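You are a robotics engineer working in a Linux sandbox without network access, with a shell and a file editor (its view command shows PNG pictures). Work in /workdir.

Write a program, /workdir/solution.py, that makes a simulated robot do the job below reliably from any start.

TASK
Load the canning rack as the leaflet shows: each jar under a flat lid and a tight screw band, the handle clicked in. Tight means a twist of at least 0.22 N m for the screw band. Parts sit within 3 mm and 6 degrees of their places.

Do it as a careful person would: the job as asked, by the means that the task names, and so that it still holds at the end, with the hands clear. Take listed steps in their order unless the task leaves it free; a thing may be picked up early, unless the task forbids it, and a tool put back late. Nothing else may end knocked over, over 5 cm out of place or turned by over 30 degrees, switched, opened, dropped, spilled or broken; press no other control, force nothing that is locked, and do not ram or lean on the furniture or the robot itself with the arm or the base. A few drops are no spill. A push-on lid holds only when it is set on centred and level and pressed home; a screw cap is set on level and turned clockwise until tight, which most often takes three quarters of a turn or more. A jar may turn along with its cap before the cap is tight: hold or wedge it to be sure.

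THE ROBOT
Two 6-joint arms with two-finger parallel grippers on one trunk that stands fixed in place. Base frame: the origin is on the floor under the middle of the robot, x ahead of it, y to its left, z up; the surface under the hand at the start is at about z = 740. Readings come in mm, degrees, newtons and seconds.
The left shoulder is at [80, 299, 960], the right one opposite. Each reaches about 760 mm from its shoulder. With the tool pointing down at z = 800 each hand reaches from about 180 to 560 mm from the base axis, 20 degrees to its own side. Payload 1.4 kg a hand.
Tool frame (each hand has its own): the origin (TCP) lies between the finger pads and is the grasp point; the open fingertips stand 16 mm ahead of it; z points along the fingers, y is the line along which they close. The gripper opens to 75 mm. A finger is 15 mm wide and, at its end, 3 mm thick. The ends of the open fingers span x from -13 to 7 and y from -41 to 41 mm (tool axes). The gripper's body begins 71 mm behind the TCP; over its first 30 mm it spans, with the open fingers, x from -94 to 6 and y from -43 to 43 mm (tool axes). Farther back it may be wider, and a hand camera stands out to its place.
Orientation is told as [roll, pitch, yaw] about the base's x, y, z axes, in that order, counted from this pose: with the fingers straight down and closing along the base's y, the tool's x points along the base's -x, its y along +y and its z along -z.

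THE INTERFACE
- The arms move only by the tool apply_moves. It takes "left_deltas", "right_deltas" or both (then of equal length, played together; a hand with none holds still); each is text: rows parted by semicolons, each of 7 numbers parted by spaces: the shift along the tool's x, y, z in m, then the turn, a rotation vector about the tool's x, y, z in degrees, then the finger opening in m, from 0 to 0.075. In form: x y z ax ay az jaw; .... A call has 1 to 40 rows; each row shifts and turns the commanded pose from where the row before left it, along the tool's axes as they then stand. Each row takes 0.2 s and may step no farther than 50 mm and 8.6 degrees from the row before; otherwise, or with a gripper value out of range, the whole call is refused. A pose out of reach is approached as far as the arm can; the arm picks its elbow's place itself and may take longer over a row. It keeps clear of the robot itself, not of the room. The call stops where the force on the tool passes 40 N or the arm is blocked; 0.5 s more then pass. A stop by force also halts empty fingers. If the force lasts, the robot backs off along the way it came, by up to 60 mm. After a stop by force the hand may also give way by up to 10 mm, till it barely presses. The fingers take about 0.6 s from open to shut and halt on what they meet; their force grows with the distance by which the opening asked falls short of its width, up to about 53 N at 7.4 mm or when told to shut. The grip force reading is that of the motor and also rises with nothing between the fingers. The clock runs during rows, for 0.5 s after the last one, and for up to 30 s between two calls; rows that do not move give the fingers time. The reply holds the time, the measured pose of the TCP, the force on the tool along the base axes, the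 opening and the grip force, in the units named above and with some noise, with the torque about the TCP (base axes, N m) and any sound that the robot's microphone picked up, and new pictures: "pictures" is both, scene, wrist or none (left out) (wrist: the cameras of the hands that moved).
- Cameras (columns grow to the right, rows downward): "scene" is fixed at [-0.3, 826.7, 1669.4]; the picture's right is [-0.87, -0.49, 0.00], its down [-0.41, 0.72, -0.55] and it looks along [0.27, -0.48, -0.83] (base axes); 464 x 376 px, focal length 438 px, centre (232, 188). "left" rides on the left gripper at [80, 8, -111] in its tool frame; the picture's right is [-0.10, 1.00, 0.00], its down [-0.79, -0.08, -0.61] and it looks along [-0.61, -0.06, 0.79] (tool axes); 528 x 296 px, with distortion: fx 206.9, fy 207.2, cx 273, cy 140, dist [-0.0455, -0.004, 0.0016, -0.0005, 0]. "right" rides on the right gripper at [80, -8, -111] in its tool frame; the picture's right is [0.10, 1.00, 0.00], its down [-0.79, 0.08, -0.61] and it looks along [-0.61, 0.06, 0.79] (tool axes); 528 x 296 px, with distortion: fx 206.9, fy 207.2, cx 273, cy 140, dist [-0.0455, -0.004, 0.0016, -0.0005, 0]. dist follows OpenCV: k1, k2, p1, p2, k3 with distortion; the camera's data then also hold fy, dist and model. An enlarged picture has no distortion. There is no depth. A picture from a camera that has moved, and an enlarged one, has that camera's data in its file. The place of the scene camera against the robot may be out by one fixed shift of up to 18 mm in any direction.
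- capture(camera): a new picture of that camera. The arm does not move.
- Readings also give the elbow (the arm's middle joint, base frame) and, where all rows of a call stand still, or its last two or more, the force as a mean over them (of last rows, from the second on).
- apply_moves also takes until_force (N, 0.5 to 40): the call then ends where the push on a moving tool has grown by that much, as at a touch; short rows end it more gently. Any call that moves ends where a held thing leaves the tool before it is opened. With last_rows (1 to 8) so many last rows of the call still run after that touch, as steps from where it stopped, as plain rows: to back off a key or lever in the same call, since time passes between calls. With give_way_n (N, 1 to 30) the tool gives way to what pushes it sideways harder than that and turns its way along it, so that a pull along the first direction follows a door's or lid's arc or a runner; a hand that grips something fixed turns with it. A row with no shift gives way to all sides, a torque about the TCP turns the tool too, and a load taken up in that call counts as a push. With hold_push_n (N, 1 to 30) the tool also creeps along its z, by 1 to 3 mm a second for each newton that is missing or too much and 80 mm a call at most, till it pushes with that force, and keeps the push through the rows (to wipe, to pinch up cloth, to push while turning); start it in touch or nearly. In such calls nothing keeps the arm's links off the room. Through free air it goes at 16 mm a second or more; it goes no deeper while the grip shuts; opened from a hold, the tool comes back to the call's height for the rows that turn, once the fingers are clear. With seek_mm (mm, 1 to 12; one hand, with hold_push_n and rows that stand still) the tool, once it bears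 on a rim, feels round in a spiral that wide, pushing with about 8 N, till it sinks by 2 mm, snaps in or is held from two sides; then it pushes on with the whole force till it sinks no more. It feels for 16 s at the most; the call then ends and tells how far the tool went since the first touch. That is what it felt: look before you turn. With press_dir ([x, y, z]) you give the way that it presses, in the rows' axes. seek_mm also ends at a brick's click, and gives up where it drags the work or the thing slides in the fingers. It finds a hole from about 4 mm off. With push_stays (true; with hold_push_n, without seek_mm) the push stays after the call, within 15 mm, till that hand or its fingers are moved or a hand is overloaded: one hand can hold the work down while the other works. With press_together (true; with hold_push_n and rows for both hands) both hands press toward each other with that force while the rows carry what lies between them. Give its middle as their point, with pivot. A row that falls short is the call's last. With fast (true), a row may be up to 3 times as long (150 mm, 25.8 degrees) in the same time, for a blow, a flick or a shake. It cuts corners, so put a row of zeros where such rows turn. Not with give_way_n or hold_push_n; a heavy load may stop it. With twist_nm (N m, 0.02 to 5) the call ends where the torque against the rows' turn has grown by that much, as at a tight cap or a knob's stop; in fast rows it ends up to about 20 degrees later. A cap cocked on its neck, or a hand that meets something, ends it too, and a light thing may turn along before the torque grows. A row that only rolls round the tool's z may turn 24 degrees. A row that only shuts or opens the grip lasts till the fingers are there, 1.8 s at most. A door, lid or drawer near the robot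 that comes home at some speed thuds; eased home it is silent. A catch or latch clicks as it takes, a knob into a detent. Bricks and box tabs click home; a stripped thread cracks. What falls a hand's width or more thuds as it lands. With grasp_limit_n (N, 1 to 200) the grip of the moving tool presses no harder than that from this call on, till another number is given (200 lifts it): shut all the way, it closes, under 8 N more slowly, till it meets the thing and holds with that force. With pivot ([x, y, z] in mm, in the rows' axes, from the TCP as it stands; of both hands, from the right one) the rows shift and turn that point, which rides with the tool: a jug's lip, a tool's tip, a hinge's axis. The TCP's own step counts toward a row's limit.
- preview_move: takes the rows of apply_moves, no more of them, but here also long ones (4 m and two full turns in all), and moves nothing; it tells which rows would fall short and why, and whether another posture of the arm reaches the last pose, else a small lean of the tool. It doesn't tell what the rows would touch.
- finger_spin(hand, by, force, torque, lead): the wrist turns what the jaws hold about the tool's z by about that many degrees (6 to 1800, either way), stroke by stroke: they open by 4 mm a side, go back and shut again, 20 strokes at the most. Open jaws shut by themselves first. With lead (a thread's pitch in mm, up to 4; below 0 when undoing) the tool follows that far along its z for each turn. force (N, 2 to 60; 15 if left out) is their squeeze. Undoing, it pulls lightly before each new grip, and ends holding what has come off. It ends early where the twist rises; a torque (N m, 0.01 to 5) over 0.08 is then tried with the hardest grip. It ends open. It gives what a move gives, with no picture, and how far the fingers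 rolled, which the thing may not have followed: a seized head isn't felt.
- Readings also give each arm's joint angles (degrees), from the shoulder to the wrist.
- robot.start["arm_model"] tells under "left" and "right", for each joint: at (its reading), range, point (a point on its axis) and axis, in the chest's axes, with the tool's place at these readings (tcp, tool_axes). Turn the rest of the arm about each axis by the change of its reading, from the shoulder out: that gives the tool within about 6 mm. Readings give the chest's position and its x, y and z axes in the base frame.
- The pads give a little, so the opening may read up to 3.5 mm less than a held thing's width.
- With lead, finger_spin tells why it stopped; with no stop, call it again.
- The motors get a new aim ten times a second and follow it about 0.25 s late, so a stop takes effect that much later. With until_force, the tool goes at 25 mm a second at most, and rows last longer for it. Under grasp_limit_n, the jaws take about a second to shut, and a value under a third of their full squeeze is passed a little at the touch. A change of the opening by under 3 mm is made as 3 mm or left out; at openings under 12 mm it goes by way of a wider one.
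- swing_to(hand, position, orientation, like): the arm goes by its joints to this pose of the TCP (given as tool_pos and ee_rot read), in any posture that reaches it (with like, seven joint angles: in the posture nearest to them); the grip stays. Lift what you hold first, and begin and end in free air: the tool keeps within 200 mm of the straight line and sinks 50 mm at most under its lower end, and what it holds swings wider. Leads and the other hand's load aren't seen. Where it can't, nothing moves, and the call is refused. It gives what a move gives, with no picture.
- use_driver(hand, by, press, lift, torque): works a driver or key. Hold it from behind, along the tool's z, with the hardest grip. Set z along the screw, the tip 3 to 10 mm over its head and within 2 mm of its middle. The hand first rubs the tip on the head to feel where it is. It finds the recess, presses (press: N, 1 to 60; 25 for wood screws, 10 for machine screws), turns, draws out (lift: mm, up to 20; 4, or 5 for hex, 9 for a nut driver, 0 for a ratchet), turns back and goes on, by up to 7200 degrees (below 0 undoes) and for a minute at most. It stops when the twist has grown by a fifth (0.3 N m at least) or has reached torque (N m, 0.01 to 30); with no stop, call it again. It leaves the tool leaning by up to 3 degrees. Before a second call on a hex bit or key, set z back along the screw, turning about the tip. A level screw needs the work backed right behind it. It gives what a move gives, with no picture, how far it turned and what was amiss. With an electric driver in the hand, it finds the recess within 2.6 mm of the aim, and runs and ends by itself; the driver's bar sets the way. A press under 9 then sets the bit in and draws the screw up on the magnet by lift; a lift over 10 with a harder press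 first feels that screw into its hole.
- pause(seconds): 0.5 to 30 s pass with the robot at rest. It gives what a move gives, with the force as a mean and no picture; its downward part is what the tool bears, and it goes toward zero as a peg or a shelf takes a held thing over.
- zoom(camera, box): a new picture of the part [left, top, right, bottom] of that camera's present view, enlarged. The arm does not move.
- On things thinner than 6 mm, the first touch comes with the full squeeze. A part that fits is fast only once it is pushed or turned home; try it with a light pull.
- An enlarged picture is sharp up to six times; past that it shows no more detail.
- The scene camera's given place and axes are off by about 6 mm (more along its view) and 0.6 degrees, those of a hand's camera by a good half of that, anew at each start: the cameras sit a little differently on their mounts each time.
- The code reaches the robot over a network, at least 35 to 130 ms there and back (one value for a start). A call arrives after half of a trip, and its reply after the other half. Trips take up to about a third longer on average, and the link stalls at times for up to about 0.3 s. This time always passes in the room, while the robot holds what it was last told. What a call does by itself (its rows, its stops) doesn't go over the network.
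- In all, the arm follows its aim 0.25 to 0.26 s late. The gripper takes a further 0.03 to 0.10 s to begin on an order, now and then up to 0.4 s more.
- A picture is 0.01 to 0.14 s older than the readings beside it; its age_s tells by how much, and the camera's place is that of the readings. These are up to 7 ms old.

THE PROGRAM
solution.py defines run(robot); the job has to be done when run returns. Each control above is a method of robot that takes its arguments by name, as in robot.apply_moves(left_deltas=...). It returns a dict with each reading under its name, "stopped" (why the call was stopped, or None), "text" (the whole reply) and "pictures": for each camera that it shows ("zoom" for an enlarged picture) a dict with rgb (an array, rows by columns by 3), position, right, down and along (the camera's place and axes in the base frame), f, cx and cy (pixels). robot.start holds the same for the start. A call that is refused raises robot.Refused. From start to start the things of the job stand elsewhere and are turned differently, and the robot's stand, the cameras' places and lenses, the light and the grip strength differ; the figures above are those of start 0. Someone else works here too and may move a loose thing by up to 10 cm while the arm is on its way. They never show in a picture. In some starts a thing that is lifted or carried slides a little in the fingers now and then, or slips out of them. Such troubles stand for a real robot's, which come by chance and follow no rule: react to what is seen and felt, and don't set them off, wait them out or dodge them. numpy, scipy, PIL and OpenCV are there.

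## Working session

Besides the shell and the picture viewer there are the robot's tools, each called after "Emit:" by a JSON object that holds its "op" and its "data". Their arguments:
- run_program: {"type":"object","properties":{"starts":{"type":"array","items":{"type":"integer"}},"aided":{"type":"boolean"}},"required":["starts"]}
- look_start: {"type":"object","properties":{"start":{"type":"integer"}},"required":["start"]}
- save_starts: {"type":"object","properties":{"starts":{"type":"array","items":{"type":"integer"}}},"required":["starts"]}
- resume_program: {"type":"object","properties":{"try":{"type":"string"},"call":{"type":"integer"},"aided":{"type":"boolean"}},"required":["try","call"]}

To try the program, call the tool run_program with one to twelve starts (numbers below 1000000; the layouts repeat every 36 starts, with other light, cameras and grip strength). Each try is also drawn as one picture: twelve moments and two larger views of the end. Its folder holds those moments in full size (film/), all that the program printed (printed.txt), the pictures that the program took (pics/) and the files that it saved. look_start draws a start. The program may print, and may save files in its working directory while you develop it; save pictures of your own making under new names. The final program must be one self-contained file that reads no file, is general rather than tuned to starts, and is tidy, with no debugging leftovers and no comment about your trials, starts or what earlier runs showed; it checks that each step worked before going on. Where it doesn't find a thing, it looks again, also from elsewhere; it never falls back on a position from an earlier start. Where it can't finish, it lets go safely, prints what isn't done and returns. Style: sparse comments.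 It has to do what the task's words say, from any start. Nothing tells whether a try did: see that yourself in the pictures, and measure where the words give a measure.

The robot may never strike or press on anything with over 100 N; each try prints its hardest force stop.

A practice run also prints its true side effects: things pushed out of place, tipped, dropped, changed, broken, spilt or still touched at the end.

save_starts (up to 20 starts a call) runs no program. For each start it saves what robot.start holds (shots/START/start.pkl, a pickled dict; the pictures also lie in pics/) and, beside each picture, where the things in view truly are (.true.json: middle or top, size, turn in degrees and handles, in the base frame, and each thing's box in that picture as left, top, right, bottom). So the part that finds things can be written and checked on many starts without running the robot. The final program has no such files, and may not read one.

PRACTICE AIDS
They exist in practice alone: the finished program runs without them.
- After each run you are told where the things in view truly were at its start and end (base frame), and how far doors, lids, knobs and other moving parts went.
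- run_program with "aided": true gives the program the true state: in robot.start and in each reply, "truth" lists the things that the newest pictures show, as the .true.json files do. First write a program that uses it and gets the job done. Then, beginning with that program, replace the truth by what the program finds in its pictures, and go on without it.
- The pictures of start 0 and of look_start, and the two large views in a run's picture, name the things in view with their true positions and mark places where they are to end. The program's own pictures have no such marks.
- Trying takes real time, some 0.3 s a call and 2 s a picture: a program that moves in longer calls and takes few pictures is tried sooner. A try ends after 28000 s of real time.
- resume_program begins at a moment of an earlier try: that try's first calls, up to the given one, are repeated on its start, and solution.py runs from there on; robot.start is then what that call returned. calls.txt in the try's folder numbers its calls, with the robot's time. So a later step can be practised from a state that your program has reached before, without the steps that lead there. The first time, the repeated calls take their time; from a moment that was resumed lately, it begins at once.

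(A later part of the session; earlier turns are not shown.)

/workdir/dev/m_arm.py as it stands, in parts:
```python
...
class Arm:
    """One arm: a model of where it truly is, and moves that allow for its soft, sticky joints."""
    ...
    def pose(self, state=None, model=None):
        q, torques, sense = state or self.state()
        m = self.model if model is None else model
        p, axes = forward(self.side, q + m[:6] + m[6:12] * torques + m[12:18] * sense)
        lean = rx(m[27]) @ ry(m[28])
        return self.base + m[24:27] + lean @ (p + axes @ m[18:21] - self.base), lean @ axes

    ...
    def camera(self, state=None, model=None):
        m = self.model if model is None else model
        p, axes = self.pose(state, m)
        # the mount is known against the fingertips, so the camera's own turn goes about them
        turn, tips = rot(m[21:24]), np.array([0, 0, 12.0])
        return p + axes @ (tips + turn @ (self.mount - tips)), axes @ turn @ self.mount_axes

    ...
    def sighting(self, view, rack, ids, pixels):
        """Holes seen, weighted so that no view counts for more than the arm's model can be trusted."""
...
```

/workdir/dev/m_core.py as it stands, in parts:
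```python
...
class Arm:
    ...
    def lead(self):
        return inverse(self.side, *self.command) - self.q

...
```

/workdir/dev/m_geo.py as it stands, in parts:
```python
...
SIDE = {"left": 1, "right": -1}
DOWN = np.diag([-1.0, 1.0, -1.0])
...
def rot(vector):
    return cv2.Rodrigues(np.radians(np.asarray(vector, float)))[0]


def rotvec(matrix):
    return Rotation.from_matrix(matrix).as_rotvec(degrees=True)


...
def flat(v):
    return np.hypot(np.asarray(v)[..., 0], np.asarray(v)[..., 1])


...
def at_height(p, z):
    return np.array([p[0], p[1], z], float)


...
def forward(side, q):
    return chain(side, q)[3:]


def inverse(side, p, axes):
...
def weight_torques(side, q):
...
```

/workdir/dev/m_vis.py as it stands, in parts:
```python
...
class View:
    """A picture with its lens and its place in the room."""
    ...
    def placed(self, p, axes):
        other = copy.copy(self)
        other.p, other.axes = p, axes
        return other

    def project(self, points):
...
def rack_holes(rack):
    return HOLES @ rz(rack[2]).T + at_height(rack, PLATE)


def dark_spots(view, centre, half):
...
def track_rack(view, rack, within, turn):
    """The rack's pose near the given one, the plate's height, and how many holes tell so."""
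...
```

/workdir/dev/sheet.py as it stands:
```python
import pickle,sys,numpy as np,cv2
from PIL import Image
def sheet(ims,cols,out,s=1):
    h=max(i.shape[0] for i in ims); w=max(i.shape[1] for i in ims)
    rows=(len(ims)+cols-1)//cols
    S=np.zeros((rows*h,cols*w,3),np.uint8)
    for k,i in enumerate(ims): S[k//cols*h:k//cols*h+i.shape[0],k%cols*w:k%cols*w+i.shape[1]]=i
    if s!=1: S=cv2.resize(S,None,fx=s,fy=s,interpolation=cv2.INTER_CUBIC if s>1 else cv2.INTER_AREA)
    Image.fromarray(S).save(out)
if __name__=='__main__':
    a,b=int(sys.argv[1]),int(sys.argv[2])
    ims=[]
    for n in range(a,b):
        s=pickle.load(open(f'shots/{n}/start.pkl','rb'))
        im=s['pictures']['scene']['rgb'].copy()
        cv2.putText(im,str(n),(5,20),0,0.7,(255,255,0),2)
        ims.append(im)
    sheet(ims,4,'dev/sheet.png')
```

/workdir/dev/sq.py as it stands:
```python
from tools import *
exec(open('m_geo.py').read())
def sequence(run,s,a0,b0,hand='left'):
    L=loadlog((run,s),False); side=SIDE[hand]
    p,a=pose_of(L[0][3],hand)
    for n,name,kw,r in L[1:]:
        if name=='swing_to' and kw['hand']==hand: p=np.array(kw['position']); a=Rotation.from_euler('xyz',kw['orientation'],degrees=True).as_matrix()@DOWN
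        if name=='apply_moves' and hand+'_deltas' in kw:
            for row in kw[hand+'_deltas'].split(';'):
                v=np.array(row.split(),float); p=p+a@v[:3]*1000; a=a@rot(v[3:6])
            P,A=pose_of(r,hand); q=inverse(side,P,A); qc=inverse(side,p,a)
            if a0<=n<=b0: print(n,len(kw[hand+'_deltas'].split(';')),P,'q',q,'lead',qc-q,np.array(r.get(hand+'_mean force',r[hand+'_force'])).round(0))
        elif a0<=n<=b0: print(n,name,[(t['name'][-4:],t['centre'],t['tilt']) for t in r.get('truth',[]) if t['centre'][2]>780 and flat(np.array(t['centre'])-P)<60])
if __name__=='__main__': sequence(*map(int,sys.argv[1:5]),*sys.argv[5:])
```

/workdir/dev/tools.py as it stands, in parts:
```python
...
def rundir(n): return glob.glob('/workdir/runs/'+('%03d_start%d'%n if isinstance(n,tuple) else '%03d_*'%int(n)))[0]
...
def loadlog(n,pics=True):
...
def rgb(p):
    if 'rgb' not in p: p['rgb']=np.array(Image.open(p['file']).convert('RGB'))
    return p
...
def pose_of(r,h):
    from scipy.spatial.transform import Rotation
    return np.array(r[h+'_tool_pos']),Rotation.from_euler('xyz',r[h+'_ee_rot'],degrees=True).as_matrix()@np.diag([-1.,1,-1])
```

View /workdir/dev/sheet.png

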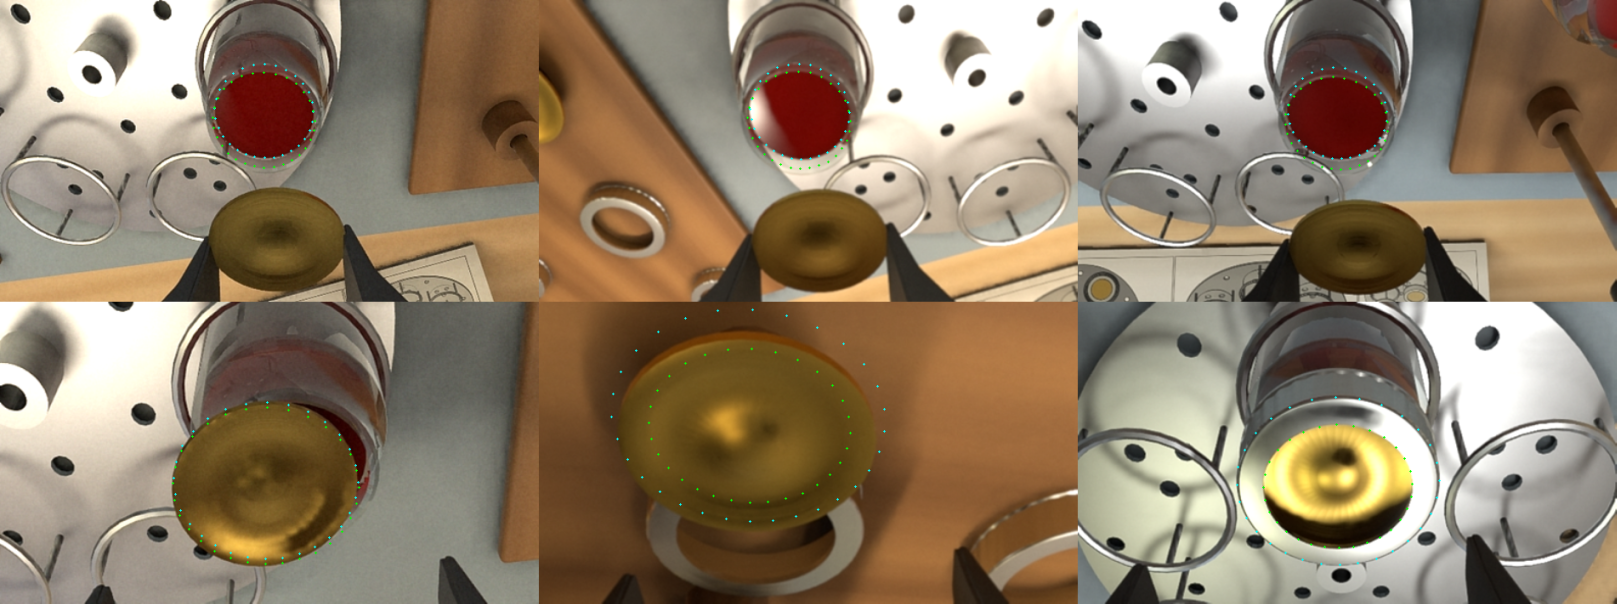

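```bash
cd /workdir/dev; cat > e11.py <<'EOF'
from tools import *
exec(open('m_geo.py').read()); exec(open('m_vis.py').read())
def view_of(L,n):
    r=L[n][3]; p=rgb(list(r['pictures'].values())[0]); return View(p,*r['note']['camera'])
for s,ns,n0,hold,jar in ((6,(108,119,127,165,182),127,(1.7,0,10.2),(491.2,266.8,819.1)),(7,(60,75,95,125),95,(-1.1,-.2,12.4),(495.0,165.2,816.7)),(2,(58,77,97,120,130),97,(-1.1,-.3,10.5),(573.5,337.9,818.5))):
    L=loadlog((18,s)); f=open(rundir((18,s))+'/states.pkl','rb'); pickle.load(f); rack=pickle.load(f)[1]['job']['rack']
    for n in ns:
        v=view_of(L,n); r,pl,c=track_rack(v,rack,10,3.); print(s,n,'track',r-rack,round(pl,1),c,'f',v.focal,v.centre,L[n][2])
    p,a=L[n0][3]['note']['pose']; T=[t for t in L[n0][3]['truth'] if t['centre'][2]>840][0]; print('lid model',p+a@hold,'true',T['centre'],T['tilt'], 'roll',rotvec(a@DOWN))
EOF
python3 e11.py; python3 - <<'EOF'
import sys; sys.path.insert(0,'/workdir/dev')
from tools import *
L=loadlog((18,6)); r=L[127][3]; print({k:v for k,v in r.items() if k not in('truth',)}); print([t for t in r['truth'] if 'jelly' in t['name']][:2])
EOF
```

```text
6 108 track [ 0.17  1.41 -0.18] 746.3 14 f [435.6 435.6] [455.8 330.4] {'camera': 'left', 'box': [75, 0, 306, 120]}
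6 119 track [-0.25  1.58 -0.05] 747.8 4 f [694.2 694.2] [283.9 308.9] {'camera': 'left', 'box': [218, 49, 316, 136]}
6 127 track [-0.52 -0.74 -0.34] 746.5 6 f [415.5 415.5] [282.  269.4] {'camera': 'left', 'box': [215, 9, 313, 153]}
6 165 track [ 1.16  0.53 -0.07] 745.9 6 f [669.2 669.2] [284.7 334.6] {'camera': 'left', 'box': [217, 38, 316, 128]}
6 182 track [-0.66  1.65 -0.36] 746.0 3 f [428.4 428.4] [281.5 266.5] {'camera': 'left', 'box': [215, 14, 314, 154]}
lid model [509.31 268.82 873.95] true [508.0, 271.0, 872.0] 0 roll [ -0.25 -10.08  -3.84]
7 60 track [-1.76  2.01  0.56] 745.1 14 f [428.3 428.3] [ 95. 329.] {'camera': 'left', 'box': [228, 0, 464, 118]}
7 75 track [0.1  1.11 0.05] 744.4 5 f [655. 655.] [281.2 311.3] {'camera': 'left', 'box': [217, 43, 318, 135]}
7 95 track [-1.93 -1.43 -0.02] 745.2 8 f [402.8 402.8] [284.2 274.1] {'camera': 'left', 'box': [211, 3, 314, 151]}
7 125 track [-0.59 -0.03  0.02] 744.7 4 f [653.9 653.9] [287.4 333.7] {'camera': 'left', 'box': [216, 36, 315, 128]}
lid model [516.82 165.52 869.56] true [519.0, 170.0, 870.0] 1 roll [ -1.32 -10.02 -16.38]
2 58 track [1.43 2.61 0.06] 747.1 15 f [424.5 424.5] [444.  314.2] {'camera': 'left', 'box': [77, 0, 310, 131]}
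2 77 track [1.78 0.91 0.26] 746.5 6 f [599.1 599.1] [294.5 333.3] {'camera': 'left', 'box': [209, 27, 316, 127]}
2 97 track [ 0.29 -1.69 -0.45] 747.1 8 f [384.1 384.1] [291.1 267.7] {'camera': 'left', 'box': [204, 0, 313, 155]}
2 120 track [-0.07  0.09 -0.09] 746.4 5 f [631.7 631.7] [291.3 322.8] {'camera': 'left', 'box': [211, 36, 317, 131]}
2 130 track [ 1.32  0.64 -0.27] 745.7 3 f [415.9 415.9] [301.7 249.2] {'camera': 'left', 'box': [194, 19, 315, 163]}
lid model [588.7  345.54 874.39] true [587.0, 349.0, 873.0] 1 roll [  1.03 -15.09   5.13]
{'stopped': None, 'text': '2.01 times; it has an f, cx and cy of its own', '2.01 times; it has an f, cx and cy of its own': '', 'pictures': {'zoom': {'position': array([412.5, 289.9, 978.2]), 'right': array([ 0.2 ,  0.98, -0.01]), 'down': array([ 0.66, -0.13,  0.74]), 'along': array([ 0.73, -0.15, -0.67]), 'f': 415.5, 'cx': 282.5, 'cy': 269.9, 'age_s': 0.049, 'file': '/workdir/runs/018_start6/pics/145_zoom.png'}}, 'wall': 1798153982.7204814, 'cpu': 7.518803231, 'note': {'camera': (array([404.97, 287.81, 982.49]), array([[ 0.16,  0.66,  0.74],
       [ 0.99, -0.12, -0.11],
       [ 0.02,  0.74, -0.67]])), 'pose': (array([509.2 , 268.81, 884.29]), array([[-0.98,  0.07,  0.17],
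       [ 0.07,  1.  , -0.01],
       [-0.18,  0.  , -0.98]])), 'width': 46.8}}
[{'name': 'filled jelly jar', 'centre': [298.0, 604.0, 787.0], 'size': [56.0, 56.0, 74.0], 'yaw': -38.0, 'tilt': 0, 'foot_top_z': [750.0, 824.0]}, {'name': 'filled jelly jar', 'centre': [331.0, 497.0, 787.0], 'size': [56.0, 56.0, 74.0], 'yaw': -132.0, 'tilt': 0, 'foot_top_z': [750.0, 824.0]}]
```

```bash
cd /workdir/dev; cat > f1.py <<'EOF'
from tools import *
for f in ('m_geo.py','m_vis.py','m_arm.py'): exec(open(f).read())
def history(run,s,hand='left'):
    L=loadlog((run,s)); side=SIDE[hand]; p,a=pose_of(L[0][3],hand); q0=inverse(side,p,a); sense=np.zeros(6); big=np.zeros(6); lead=np.zeros(6); H={}; last=np.zeros(6)
    for n,name,kw,r in L[1:]:
        if name=='swing_to' and kw['hand']==hand: p=np.array(kw['position']); a=Rotation.from_euler('xyz',kw['orientation'],degrees=True).as_matrix()@DOWN
        if name=='apply_moves' and hand+'_deltas' in kw:
            qs=[]
            for row in kw[hand+'_deltas'].split(';'):
                v=np.array(row.split(),float); qa=inverse(side,p,a); p=p+a@v[:3]*1000; a=a@rot(v[3:6]); d=inverse(side,p,a)-qa
                last=np.where(np.abs(d)>.05,d,last)
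            if 'out of reach' in r['text'] or r['stopped'] or 'hold_push_n' in kw: break
        if hand+'_tool_pos' in r:
            q=inverse(side,*pose_of(r,hand)); sense=np.clip(sense+(q-q0)/.3,-1,1); big=np.where(np.abs(q-q0)>2,np.sign(q-q0),big); q0=q; lead=inverse(side,p,a)-q
        H[n]=dict(q=q0,sense=sense.copy(),big=big.copy(),lead=lead.copy(),last=last.copy())
    return L,H
if __name__=='__main__':
  out={}
  for run,s in ((18,2),(18,6),(18,7),(17,6),(17,10)):
    L,H=history(run,s); f=open(rundir((run,s))+'/states.pkl','rb'); pickle.load(f); st=pickle.load(f)[1]; rack=st['job']['rack']
    class R: start=dict(L[0][3],pictures={h:rgb(L[0][3]['pictures'][h]) for h in ('left','right')})
    arm=Arm(R,'left'); arm.__dict__.update(st['left']); S=[]
    for n,name,kw,r in L[1:]:
        if name in('zoom','capture') and kw['camera']=='left' and r['note'] and n in H:
            h=H[n]; arm.q,arm.sense=h['q'],h['sense']; arm.load=2.5*(54.2<r['note']['width']<56)
            v=View(rgb(list(r['pictures'].values())[0]),*arm.camera())
            if flat(v.p-at_height(rack,0))>330: continue
            rk,pl,c=track_rack(v,rack,8,2.)
            if c<4: continue
            spots=dark_spots(v,rk,130); holes=rack_holes(rk); g=np.linalg.norm(spots[:,None]-holes[None],axis=-1); ids=np.nonzero(g.min(0)<2.2)[0]
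            if len(ids)<4: continue
            px=v.project(spots[g.argmin(0)[ids]]); sg=arm.sighting(v,rack,ids,px); v.rgb=v.open=None; v.blurred={}; S.append((n,sg,h))
    out[run,s]=(S,rack,st['left']); print(run,s,len(S))
  pickle.dump(out,open('S18.pkl','wb'))
EOF
python3 f1.py; cat > f2.py <<'EOF'
from f1 import *
D=pickle.load(open('S18.pkl','rb'))
for key,(S,rack,st) in D.items():
    arm=Arm.__new__(Arm); arm.__dict__.update(st); arm.PRIOR=Arm.PRIOR.copy(); arm.PRIOR[12]=0; arm.model=arm.PRIOR.copy()
    q = inverse(1, arm.base + [330, 0, -100], DOWN); nominal = q, weight_torques(1, q), np.zeros(6)
    def misfit(x):
        model=arm.PRIOR+x[:29]*arm.SPREAD; model[12]=0; holes=rack_holes(rack+x[29:32]); out=[]
        for i,(n,(v,state,ids,px,w),h) in enumerate(S):
            m=model.copy(); m[0]+=x[32+i]
            out.append(w@(v.placed(*arm.camera(state,m)).project(holes[ids])-px).ravel())
        return np.r_[np.concatenate(out),x[:29],x[32:]/.2,(arm.pose(nominal,model)[0]-forward(1,q)[0])/6]
    f=least_squares(misfit,np.zeros(32+len(S)),loss='soft_l1'); print(key,np.sqrt(np.mean(f.fun**2)))
    for i,(n,sg,h) in enumerate(S): print('  ',n,len(sg[2]),'dq1 %.2f'%f.x[32+i],'q1 %.1f sense %.1f big %d lead %.2f last %.2f'%(h['q'][0],h['sense'][0],h['big'][0],h['lead'][0],h['last'][0]),'J5 %.1f %.2f J6 %.0f'%(h['sense'][4],h['lead'][4],h['q'][5]))
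EOF
python3 f2.py
```

```text
18 2 14
18 6 18
18 7 12
17 6 14
17 10 12
(18, 2) 1.2526193049065075
   6 6 dq1 -0.14 q1 8.5 sense 1.0 big 1 lead -0.19 last 6.18 J5 -1.0 -0.08 J6 0
   8 19 dq1 0.13 q1 8.0 sense -0.5 big 1 lead -0.19 last -0.20 J5 -0.6 0.71 J6 0
   10 27 dq1 -0.09 q1 20.3 sense 1.0 big 1 lead 0.20 last 1.14 J5 1.0 0.84 J6 84
   12 20 dq1 0.13 q1 8.9 sense -1.0 big -1 lead -0.19 last -1.63 J5 -1.0 -0.77 J6 38
   14 23 dq1 0.09 q1 6.7 sense -1.0 big -1 lead -0.25 last -0.71 J5 -1.0 -0.83 J6 1
   16 23 dq1 0.00 q1 -5.2 sense -1.0 big -1 lead -0.22 last -0.79 J5 -1.0 -0.89 J6 -80
   18 17 dq1 -0.12 q1 6.9 sense 1.0 big 1 lead 0.17 last 0.74 J5 1.0 0.60 J6 1
   58 17 dq1 0.06 q1 -3.6 sense 1.0 big 1 lead -0.11 last 2.76 J5 -1.0 -0.43 J6 -0
   77 5 dq1 0.16 q1 -4.4 sense -1.0 big 1 lead -0.23 last -0.05 J5 -0.9 -0.14 J6 -1
   97 10 dq1 -0.18 q1 -4.7 sense -1.0 big -1 lead 0.09 last -3.40 J5 -1.0 -0.82 J6 -0
   120 6 dq1 -0.17 q1 -3.9 sense 0.9 big -1 lead 0.17 last 0.19 J5 0.6 0.32 J6 -0
   164 14 dq1 -0.24 q1 -2.3 sense 1.0 big 1 lead 0.28 last 0.07 J5 -0.9 -0.44 J6 -83
   189 11 dq1 0.17 q1 5.4 sense 1.0 big 1 lead -0.11 last 4.32 J5 -0.6 -0.05 J6 -0
   201 6 dq1 0.13 q1 5.2 sense 0.3 big 1 lead -0.26 last -0.25 J5 0.2 -0.79 J6 -0
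(18, 6) 1.0065767622884245
   58 18 dq1 0.14 q1 7.7 sense -1.0 big -1 lead -0.03 last -4.86 J5 -1.0 -0.50 J6 0
   60 25 dq1 -0.06 q1 10.9 sense 1.0 big 1 lead 0.30 last 0.49 J5 -1.0 -0.44 J6 65
   62 19 dq1 -0.01 q1 18.4 sense 1.0 big 1 lead 0.39 last 1.10 J5 1.0 0.68 J6 36
   64 23 dq1 0.29 q1 16.9 sense -1.0 big 1 lead -0.41 last -0.70 J5 -1.0 -0.82 J6 -0
   66 25 dq1 -0.08 q1 20.1 sense 1.0 big 1 lead 0.32 last 0.85 J5 -1.0 0.63 J6 -67
   68 23 dq1 0.24 q1 16.8 sense -1.0 big -1 lead -0.45 last -0.45 J5 1.0 0.29 J6 -1
   108 14 dq1 -0.07 q1 3.6 sense 1.0 big 1 lead 0.33 last 2.68 J5 -1.0 -0.26 J6 -2
   119 4 dq1 0.01 q1 3.7 sense 0.7 big 1 lead 0.10 last 0.06 J5 -0.8 0.03 J6 -2
   127 7 dq1 -0.05 q1 3.4 sense -1.0 big -1 lead -0.03 last -4.50 J5 0.2 -0.53 J6 -2
   165 5 dq1 -0.06 q1 4.1 sense 0.8 big -1 lead -0.07 last -0.08 J5 0.4 0.15 J6 -2
   204 11 dq1 -0.01 q1 2.1 sense -1.0 big -1 lead -0.34 last -0.13 J5 -0.9 -0.52 J6 -93
   257 12 dq1 -0.19 q1 7.8 sense 1.0 big 1 lead 0.17 last 0.13 J5 -0.6 -0.40 J6 -93
   275 12 dq1 -0.13 q1 7.7 sense 1.0 big 1 lead 0.15 last 0.08 J5 -0.3 -0.25 J6 -93
   293 11 dq1 -0.19 q1 7.8 sense 1.0 big 1 lead 0.16 last 0.43 J5 -0.7 -0.39 J6 -93
   305 12 dq1 -0.13 q1 7.7 sense 1.0 big 1 lead 0.01 last 0.07 J5 -0.7 -0.40 J6 -93
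   349 16 dq1 0.07 q1 15.5 sense 1.0 big 1 lead -0.46 last 5.25 J5 -1.0 -0.40 J6 -2
   366 6 dq1 0.21 q1 15.1 sense -0.7 big 1 lead -0.21 last 0.46 J5 -0.0 0.44 J6 -2
   367 15 dq1 0.22 q1 15.1 sense -0.7 big 1 lead -0.21 last 0.46 J5 -0.0 0.44 J6 -2
(18, 7) 1.03480162584709
   6 8 dq1 -0.01 q1 8.4 sense 1.0 big 1 lead -0.15 last 5.25 J5 -1.0 -0.00 J6 0
   8 16 dq1 0.16 q1 8.0 sense -0.5 big 1 lead -0.15 last -0.24 J5 -0.2 0.69 J6 0
   10 20 dq1 -0.07 q1 13.0 sense 1.0 big 1 lead 0.31 last 0.45 J5 1.0 0.89 J6 77
   12 20 dq1 0.15 q1 9.9 sense -1.0 big -1 lead -0.11 last -0.63 J5 -1.0 -0.27 J6 39
   14 22 dq1 0.06 q1 8.0 sense -1.0 big -1 lead -0.55 last -0.88 J5 -1.0 -0.82 J6 5
   16 25 dq1 -0.21 q1 6.5 sense -1.0 big -1 lead 0.26 last 0.29 J5 -1.0 0.57 J6 -67
   18 22 dq1 -0.18 q1 7.8 sense 1.0 big -1 lead 0.24 last 0.06 J5 1.0 0.55 J6 4
   60 14 dq1 0.15 q1 17.2 sense 1.0 big 1 lead -0.24 last 3.96 J5 -1.0 -0.20 J6 3
   95 10 dq1 -0.05 q1 16.2 sense -1.0 big -1 lead 0.13 last -3.60 J5 -0.7 -0.57 J6 3
   125 4 dq1 -0.09 q1 17.8 sense 0.7 big -1 lead 0.11 last 0.25 J5 1.0 0.40 J6 4
   147 9 dq1 0.06 q1 6.9 sense 1.0 big 1 lead -0.28 last 4.46 J5 -1.0 -0.26 J6 4
   152 7 dq1 0.00 q1 6.8 sense 0.9 big 1 lead -0.13 last 0.14 J5 1.0 0.48 J6 4
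(17, 6) 1.0810460219261275
   4 17 dq1 0.10 q1 7.8 sense -1.0 big -1 lead -0.10 last -4.87 J5 -1.0 -0.50 J6 -0
   6 25 dq1 -0.14 q1 11.0 sense 1.0 big 1 lead 0.21 last 0.49 J5 -1.0 -0.57 J6 65
   8 19 dq1 -0.07 q1 18.3 sense 1.0 big 1 lead 0.34 last 1.08 J5 1.0 0.56 J6 36
   10 23 dq1 0.17 q1 16.8 sense -1.0 big 1 lead -0.34 last -0.70 J5 -1.0 -0.50 J6 -1
   12 25 dq1 -0.16 q1 20.4 sense 1.0 big 1 lead 0.24 last 0.86 J5 -1.0 0.47 J6 -66
   14 22 dq1 0.17 q1 16.7 sense -1.0 big -1 lead -0.32 last -0.47 J5 -1.0 -0.16 J6 -1
   124 18 dq1 -0.06 q1 9.6 sense 1.0 big 1 lead 0.17 last 3.92 J5 -1.0 0.25 J6 -2
   139 9 dq1 0.08 q1 9.5 sense 0.2 big 1 lead 0.13 last -0.23 J5 0.7 0.28 J6 -2
   160 16 dq1 0.02 q1 23.1 sense 1.0 big 1 lead -0.04 last 5.36 J5 0.9 0.34 J6 -2
   174 5 dq1 -0.10 q1 23.2 sense 0.6 big 1 lead -0.15 last 0.30 J5 -1.0 -0.29 J6 -2
   189 11 dq1 0.03 q1 9.4 sense -1.0 big -1 lead -0.26 last -6.08 J5 -0.4 -0.69 J6 -2
   238 7 dq1 0.06 q1 9.7 sense 0.0 big -1 lead -0.00 last -0.08 J5 0.4 0.19 J6 -2
   249 9 dq1 0.01 q1 22.8 sense -1.0 big -1 lead -0.01 last -4.65 J5 -1.0 -0.61 J6 -2
   270 6 dq1 -0.09 q1 23.9 sense 0.8 big -1 lead 0.14 last 0.20 J5 0.8 0.23 J6 -1
(17, 10) 0.988678049474693
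   4 17 dq1 -0.12 q1 8.2 sense 1.0 big 1 lead 0.08 last 5.46 J5 -1.0 0.26 J6 -0
   6 24 dq1 -0.14 q1 12.1 sense 1.0 big 1 lead 0.46 last 0.60 J5 1.0 0.66 J6 66
   8 19 dq1 -0.02 q1 20.7 sense 1.0 big 1 lead 0.36 last 1.30 J5 1.0 0.79 J6 42
   10 24 dq1 0.21 q1 18.4 sense -1.0 big -1 lead -0.50 last -0.93 J5 -1.0 -0.87 J6 5
   12 26 dq1 -0.10 q1 21.3 sense 1.0 big 1 lead 0.32 last 0.87 J5 -1.0 0.74 J6 -61
   14 21 dq1 0.21 q1 17.8 sense -1.0 big -1 lead -0.31 last -0.46 J5 -1.0 -0.32 J6 5
   108 16 dq1 -0.01 q1 22.8 sense 1.0 big 1 lead 0.07 last 4.77 J5 -1.0 0.27 J6 4
   122 9 dq1 0.10 q1 22.7 sense -0.6 big 1 lead 0.12 last -0.06 J5 0.6 0.15 J6 4
   133 10 dq1 -0.03 q1 8.3 sense 1.0 big 1 lead 0.01 last 5.00 J5 -1.0 -0.07 J6 4
   148 9 dq1 0.01 q1 8.3 sense 0.7 big 1 lead -0.04 last 0.29 J5 -1.0 -0.48 J6 4
   164 14 dq1 -0.02 q1 22.4 sense -1.0 big -1 lead -0.23 last -6.22 J5 -1.0 -0.49 J6 4
   186 6 dq1 0.00 q1 23.2 sense 0.4 big -1 lead 0.13 last 0.16 J5 0.7 0.11 J6 5
```

```bash
cd /workdir/dev; cat > f3.py <<'EOF'
from f1 import *
D=pickle.load(open('S18.pkl','rb'))
def trial(name,feat,wide=1):
    tot=[];B=[]
    for key,(S,rack,st) in D.items():
        arm=Arm.__new__(Arm); arm.__dict__.update(st); SP=Arm.SPREAD.copy(); SP[12:18]*=wide
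        q = inverse(1, arm.base + [330, 0, -100], DOWN); nominal = q, weight_torques(1, q), np.zeros(6)
        F=[feat(h,(sg[1][1]-weight_torques(1,h['q']))/Arm.STIFFNESS) for n,sg,h in S]
        def misfit(x):
            model=arm.PRIOR+x[:29]*SP; holes=rack_holes(rack+x[29:32])
            out=[w@(v.placed(*arm.camera((state[0],state[1],f),model)).project(holes[ids])-px).ravel() for (n,(v,state,ids,px,w),h),f in zip(S,F)]
            return np.r_[np.concatenate(out),x[:29],(arm.pose(nominal,model)[0]-forward(1,q)[0])/6]
        f=least_squares(misfit,np.zeros(32),method='lm'); tot.append(2*f.cost); B.append((arm.PRIOR+f.x[:29]*SP)[12:18])
    print(name,np.round(tot),round(sum(tot)),np.mean(B,0).round(3),flush=True)
FR=Arm.FRICTION
one=lambda j,f:(lambda h,sag:np.where(np.isin(np.arange(6),j),f(h,sag),h['sense']))
trial('sense',lambda h,sag:h['sense'],3)
for w in (.2,.5,1.): trial('J1 lead %g'%w,one([0],lambda h,sag:np.tanh((h['lead']-sag)/FR/w)),3)
for w in (.2,.5,1.): trial('all lead %g'%w,lambda h,sag:np.tanh((h['lead']-sag)/FR/w),3)
trial('156 lead',one([0,4,5],lambda h,sag:np.tanh((h['lead']-sag)/FR/.5)),3)
trial('none',lambda h,sag:np.zeros(6),3)
EOF
time python3 f3.py
```

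```text
sense [753. 587. 451. 546. 424.] 2760 [-0.09 -0.04 -0.01 -0.03 -0.04 -0.05]
J1 lead 0.2 [712. 592. 423. 555. 428.] 2710 [-0.12 -0.04 -0.02 -0.03 -0.07 -0.05]
J1 lead 0.5 [714. 588. 424. 552. 424.] 2702 [-0.14 -0.04 -0.02 -0.03 -0.07 -0.05]
J1 lead 1 [716. 590. 427. 551. 422.] 2705 [-0.17 -0.04 -0.02 -0.03 -0.07 -0.05]
all lead 0.2 [709. 587. 421. 550. 429.] 2697 [-0.12 -0.05 -0.03 -0.04 -0.06 -0.06]
all lead 0.5 [710. 580. 421. 547. 428.] 2685 [-0.14 -0.06 -0.04 -0.04 -0.07 -0.06]
all lead 1 [712. 579. 423. 546. 426.] 2685 [-0.18 -0.07 -0.06 -0.05 -0.09 -0.07]
156 lead [709. 585. 421. 552. 430.] 2698 [-0.14 -0.04 -0.02 -0.03 -0.07 -0.06]
none [765. 671. 457. 585. 453.] 2931 [-0.13 -0.06 -0.02 -0.03 -0.07 -0.07]
real	0m15.155s
user	0m14.703s
sys	0m0.064s
```

```bash
cd /workdir/dev; cat > f4.py <<'EOF'
from f1 import *
for run,s in ((18,2),(18,6),(18,7),(17,6),(17,10)):
    L,H=history(run,s); rows=[]; prev=None
    for n,name,kw,r in L[1:]:
        if n in H and name=='apply_moves' and 'left_deltas' in kw:
            h=H[n]
            if prev is not None and not 54.2<r['left_grip_width']<56 and not 52.8<r['left_grip_width']<54.1: rows.append((h['q']-prev['q'],h['lead'],h['last'],weight_torques(1,h['q']),h['q']))
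            prev=h
    d,lead,last,tau,q=map(np.array,zip(*rows)); print(run,s)
    for j in range(6):
        out=[]
        for way in (1,-1):
            m=(d[:,j]*way>.25)&(lead[:,j]*way>0)&(np.abs(last[:,j])<3)&(last[:,j]*way>0)&(q[:,2]>27)
            if j in(1,2,3) and m.sum()>4:
                k=np.polyfit(np.abs(tau[m,j]),lead[m,j],1); out.append('n%d med %.2f sd %.2f fit %s res %.2f tau %.1f-%.1f'%(m.sum(),np.median(lead[m,j]),lead[m,j].std(),k,(np.polyval(k,np.abs(tau[m,j]))-lead[m,j]).std(),np.abs(tau[m,j]).min(),np.abs(tau[m,j]).max()))
            elif m.any(): out.append('n%d med %.2f sd %.2f'%(m.sum(),np.median(lead[m,j]),lead[m,j].std()))
        print('  J%d'%(j+1),' | '.join(out))
EOF
python3 f4.py; python3 sq.py 18 6 204 218;  python3 sq.py 18 2 130 161
```

```text
18 2
  J1 n9 med 0.19 sd 0.11 | n6 med -0.20 sd 0.07
  J2 n10 med 0.92 sd 0.24 fit [0.07 0.25] res 0.21 tau 8.1-12.5 | n10 med -1.61 sd 0.53 fit [-0.18  0.22] res 0.37 tau 5.6-12.0
  J3 n12 med 0.66 sd 0.39 fit [ 0.38 -1.15] res 0.36 tau 4.4-5.6 | n9 med -1.19 sd 0.52 fit [-0.03 -1.09] res 0.52 tau 4.6-5.6
  J4 n20 med 0.77 sd 0.42 fit [-0.17  0.85] res 0.42 tau 0.0-0.7 | n35 med -0.80 sd 0.32 fit [-0.61 -0.57] res 0.29 tau 0.2-0.7
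  J5 n15 med 0.57 sd 0.17 | n11 med -0.77 sd 0.29
  J6 n6 med 0.54 sd 0.16 | n3 med -0.39 sd 0.12
18 6
  J1 n7 med 0.32 sd 0.08 | n21 med -0.45 sd 0.08
  J2 n14 med 0.81 sd 0.26 fit [-0.04  1.25] res 0.24 tau 5.2-11.7 | n23 med -1.98 sd 0.43 fit [-0.2   0.08] res 0.29 tau 5.9-13.2
  J3 n22 med 1.05 sd 0.31 fit [ 0.5  -1.35] res 0.29 tau 4.0-5.2 | n16 med -0.73 sd 0.33 fit [-1.01  4.18] res 0.32 tau 4.7-5.0
  J4 n52 med 0.57 sd 0.28 fit [-0.51  0.64] res 0.27 tau 0.0-0.3 | n56 med -0.58 sd 0.40 fit [-1.77 -0.39] res 0.33 tau 0.0-0.4
  J5 n52 med 0.37 sd 0.16 | n29 med -0.67 sd 0.15
  J6 n7 med 0.54 sd 0.14 | n3 med -0.53 sd 0.13
18 7
  J1 n6 med 0.23 sd 0.11 | n4 med -0.18 sd 0.18
  J2 n8 med 1.02 sd 0.31 fit [0.07 0.34] res 0.30 tau 8.7-12.8 | n11 med -1.47 sd 0.37 fit [-0.14 -0.06] res 0.26 tau 5.9-12.2
  J3 n11 med 0.76 sd 0.42 fit [ 0.55 -1.96] res 0.34 tau 4.4-5.6 | n7 med -1.00 sd 0.32 fit [ 0.42 -3.07] res 0.30 tau 4.7-5.5
  J4 n19 med 0.62 sd 0.36 fit [0.05 0.73] res 0.36 tau 0.0-0.7 | n26 med -0.65 sd 0.43 fit [-1.27 -0.45] res 0.31 tau 0.0-0.7
  J5 n11 med 0.57 sd 0.18 | n5 med -0.42 sd 0.12
  J6 n6 med 0.39 sd 0.16 | n6 med -0.39 sd 0.22
17 6
  J1 n11 med 0.30 sd 0.10 | n10 med -0.32 sd 0.09
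  J2 n17 med 1.06 sd 0.57 fit [-0.02  1.37] res 0.57 tau 5.6-11.7 | n21 med -1.33 sd 0.29 fit [-0.11 -0.49] res 0.13 tau 2.9-12.7
  J3 n16 med 0.45 sd 0.47 fit [-0.81  4.29] res 0.44 tau 4.2-5.1 | n14 med -1.35 sd 0.30 fit [ 0.3  -2.69] res 0.29 tau 3.9-4.9
  J4 n37 med 1.20 sd 0.39 fit [1.27 0.98] res 0.38 tau 0.0-0.2 | n20 med -0.55 sd 0.68 fit [ 5.94 -1.61] res 0.60 tau 0.1-0.3
  J5 n21 med 0.47 sd 0.18 | n19 med -0.50 sd 0.15
  J6 n8 med 0.36 sd 0.12 | n5 med -0.58 sd 0.13
17 10
  J1 n13 med 0.36 sd 0.15 | n10 med -0.32 sd 0.13
  J2 n17 med 1.11 sd 0.55 fit [0.05 0.86] res 0.54 tau 4.7-12.3 | n20 med -1.11 sd 0.39 fit [-0.13 -0.23] res 0.22 tau 2.3-12.2
  J3 n17 med 0.59 sd 0.46 fit [ 0.25 -0.59] res 0.46 tau 3.9-5.2 | n15 med -1.42 sd 0.39 fit [-0.1  -0.96] res 0.39 tau 3.9-4.9
  J4 n27 med 0.84 sd 0.43 fit [1.47 0.62] res 0.42 tau 0.0-0.2 | n24 med -0.41 sd 0.70 fit [ 1.23 -0.83] res 0.68 tau 0.0-0.7
  J5 n17 med 0.61 sd 0.16 | n15 med -0.66 sd 0.20
  J6 n6 med 0.18 sd 0.21 | n11 med -0.37 sd 0.25
204 zoom [(' lid', [490.0, 269.0, 821.0], 0), (' jar', [490.0, 269.0, 784.0], 0), ('band', [490.0, 269.0, 822.0], 0)]
205 27 [486.8 267.  856.9] q [-0.12 39.79 78.51 62.74 93.45 87.45] lead [-0.53 -2.    1.21  0.44 -0.76  1.52] [ 3.  0. -0.]
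206 5 [489.7 267.2 836.4] q [-0.16 40.86 81.54 57.8  93.41 88.35] lead [-0.46  0.68  1.34 -0.87  0.02  0.76] [-0. -0.  1.]
207 1 [489.9 267.4 834.9] q [-0.15 41.08 81.5  57.73 93.51 88.57] lead [-0.31  0.83  1.03 -0.59  0.33  0.28] [-0. -0.  2.]
208 1 [490.4 267.6 833.9] q [-0.18 41.18 81.58 57.45 93.51 88.54] lead [-0.29  0.74  0.95 -0.31  0.33  0.31] [-0. -0.  1.]
209 3 [489.  267.5 834. ] q [-0.16 40.94 81.97 57.41 93.51 88.66] lead [-0.46 -1.44  0.92  0.33 -0.27  0.45] [ 2. -0. -0.]
210 4 [488.6 267.5 834.1] q [-0.16 41.03 81.79 57.7  93.51 88.67] lead [-0.46 -1.55  0.55  0.23 -0.28  0.3 ] [ 1. -0. -1.]
211 4 [488.8 267.5 834.1] q [-0.16 40.97 81.89 57.56 93.51 88.76] lead [-0.46 -1.48  0.98 -0.1  -0.29  0.16] [ 2. -0. -0.]
212 4 [488.6 267.6 834.2] q [-0.18 40.92 81.96 57.55 93.51 88.75] lead [-0.44 -1.44  0.62  0.14 -0.29 -0.13] [ 1.  0. -0.]
213 3 [489.4 267.8 833.6] q [-0.09 40.95 82.01 57.26 93.81 88.73] lead [-0.22 -0.46  0.13 -0.61  0.38 -0.02] [-0. -0. -0.]
214 4 [487.6 267.4 834.3] q [-0.23 40.98 81.86 57.89 93.32 88.72] lead [-0.36 -1.5   0.22  0.44 -0.49 -0.07] [ 1. -0. -1.]
215 3 [489.7 267.5 834. ] q [-0.13 41.   81.85 57.37 93.61 88.69] lead [-0.21 -0.46  0.06 -0.55  0.34  0.  ] [ 0. -0.  0.]
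216 1 [489.8 267.3 834. ] q [-0.1  41.02 81.82 57.38 93.61 88.72] lead [-0.24 -0.49  0.1  -0.57  0.34 -0.02] [ 0. -0. -0.]
217 29 [489.3 268.1 828.3] q [  7.61  41.29  82.38  57.27  83.64 -93.07] lead [ 0.07  2.22  3.55  0.81 -2.75 -1.16] [ 1.  0. 12.]
218 1 [490.6 268.3 829. ] q [  7.63  41.14  82.49  56.9   83.82 -93.01] lead [ 0.28  1.2   0.89 -0.29 -0.68 -0.57] [-2.  0.  7.]
130 zoom [(' lid', [571.0, 341.0, 821.0], 0), (' jar', [572.0, 340.0, 784.0], 0), ('band', [560.0, 358.0, 877.0], 0)]
131 7 [578.9 342.4 851.7] q [-5.7  66.09 30.88 75.53 99.49 57.93] lead [ 0.28  0.22  1.13 -1.17  0.37  0.43] [-4. -0. -0.]
132 3 [571.4 340.8 851. ] q [-5.75 65.98 31.23 77.03 99.03 57.78] lead [ 0.14  0.17 -0.01  0.16 -0.65  0.28] [-2. -0. -0.]
133 3 [573.9 340.6 851.3] q [-5.75 65.91 31.3  76.43 98.9  57.89] lead [ 0.04  0.12 -0.08 -0.78 -0.86 -0.02] [-0.  0. -0.]
134 3 [575.7 340.1 846.5] q [-5.83 66.23 31.8  75.42 98.43 57.79] lead [ 0.09 -0.28 -0.52  0.05 -0.59  0.09] [ 2. -0. -0.]
135 3 [575.6 340.6 855.1] q [-5.81 66.18 29.93 77.11 98.64 57.86] lead [ 0.02 -0.03  1.71 -0.73  0.4  -0.04] [-3. -1. -1.]
136 4 [572.8 339.5 844.5] q [-5.57 65.64 33.39 74.95 99.1  57.82] lead [ 0.34 -1.44  0.63 -0.59  0.85  0.37] [4. 0. 1.]
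137 3 [572.7 339.6 843.7] q [-5.54 65.63 33.58 74.8  99.24 57.86] lead [ 0.07 -0.42 -0.01 -0.89  0.86  0.07] [-0. -0.  0.]
138 3 [578.1 341.2 849.7] q [-5.58 65.31 32.86 74.31 99.48 57.85] lead [ 0.06  0.19  0.72 -0.86  0.73  0.03] [-3.  0. -0.]
139 3 [574.6 340.8 847.5] q [-5.62 65.39 33.19 74.8  99.33 57.87] lead [ 0.06 -0.02 -0.12  0.94 -0.54 -0.01] [ 1. -0.  0.]
140 4 [572.6 339.9 844. ] q [-5.52 64.74 35.24 73.7  99.39 57.82] lead [ 0.31 -0.96  0.88 -1.06  0.6   0.38] [4. 1. 2.]
141 3 [573.  340.  844.3] q [-5.52 64.66 35.34 73.56 99.44 57.9 ] lead [ 0.09 -0.2   0.16 -1.39  0.14  0.03] [-2. -0. -0.]
142 3 [579.3 340.9 844.7] q [-5.57 64.75 35.12 72.24 99.37 57.89] lead [ 0.08 -0.15  0.27 -0.45  0.11  0.02] [ 1. -0.  0.]
143 3 [571.9 340.1 847. ] q [-5.58 64.6  34.84 74.3  99.31 57.87] lead [ 0.03  0.11  0.35 -0.3  -0.51  0.02] [-2. -0. -1.]
144 3 [573.9 340.4 846.3] q [-5.6  64.65 34.91 73.74 99.28 57.87] lead [ 0.03 -0.02  0.03 -0.75 -0.12  0.  ] [ 0. -0. -0.]
145 4 [574.6 339.7 843.4] q [-5.49 64.78 35.31 73.15 99.36 57.88] lead [ 0.27  0.43  0.59 -0.57  0.62  0.32] [2. 0. 2.]
146 3 [574.3 340.2 843.5] q [-5.53 64.84 35.16 73.32 99.41 57.85] lead [ 0.12  0.07  0.32 -0.34  0.68  0.12] [0. 0. 2.]
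147 4 [574.4 339.7 844.2] q [-5.47 63.51 37.6  71.65 99.42 57.9 ] lead [ 0.28  0.13 -0.25 -0.11  0.59  0.31] [4. 1. 3.]
148 3 [576.4 340.4 844.2] q [-5.54 63.6  37.44 71.27 99.38 57.86] lead [ 0.15 -0.05  0.08 -0.37  0.74  0.14] [-0.  0. -0.]
149 3 [574.3 340.2 844.3] q [-5.53 63.48 37.64 71.63 99.41 57.85] lead [ 0.03  0.11 -0.17  0.75  0.19  0.05] [-1. -0. -0.]
150 4 [578.9 339.9 843.4] q [-5.42 64.5  35.88 71.76 99.51 57.94] lead [ 0.22  1.12  0.34 -0.78  0.5   0.28] [-5.  0.  1.]
151 3 [576.4 339.9 843.9] q [-5.45 64.5  35.75 72.46 99.51 57.92] lead [0.09 0.34 0.23 0.99 0.69 0.11] [1. 0. 1.]
152 3 [574.9 340.1 843.8] q [-5.51 64.31 36.14 72.52 99.42 57.81] lead [ 0.09  0.29 -0.32  1.38  0.92  0.14] [4. 0. 3.]
153 3 [573.8 340.5 843.9] q [-5.55 63.92 36.87 72.25 99.47 57.78] lead [ 0.06  0.48 -0.83  1.78  0.97  0.07] [4. 0. 3.]
154 3 [577.6 340.4 847.4] q [-5.52 64.05 35.85 72.28 99.41 57.86] lead [-0.01  0.01  0.77 -0.86  0.35 -0.05] [-3. -0. -0.]
155 5 [576.9 340.  842.5] q [-5.46 63.69 37.65 70.91 99.46 57.83] lead [ 0.16  1.88  1.31 -0.86  0.54  0.36] [4. 1. 9.]
156 3 [576.2 340.  843.4] q [-5.47 63.34 38.13 70.78 99.46 57.82] lead [ 0.06  0.92 -0.08  1.35  0.69  0.11] [1. 0. 4.]
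157 3 [570.4 340.1 843.3] q [-5.51 63.27 38.25 72.05 99.56 57.81] lead [ 0.05  0.35 -0.15  0.46  0.72  0.04] [-2. -0.  0.]
158 3 [572.1 339.9 843.4] q [-5.48 63.17 38.44 71.53 99.53 57.86] lead [-0.01  0.21 -0.23 -1.07  0.24 -0.04] [-2.  0. -0.]
159 3 [576.6 340.3 843.7] q [-5.47 63.46 37.83 70.93 99.56 57.91] lead [-0.01 -0.23  0.53 -1.01  0.53 -0.05] [-0. -0.  0.]
160 23 [572.4 339.9 835.4] q [ -2.4   63.32  40.03  74.11  81.44 -82.99] lead [ 0.33  1.44  1.55  0.62 -1.49 -0.99] [1. 0. 6.]
161 1 [572.2 340.  836.5] q [ -2.37  63.04  40.33  74.02  81.55 -83.06] lead [ 0.28 -0.25  0.7   0.81 -0.61 -0.43] [-0.  0.  4.]
```

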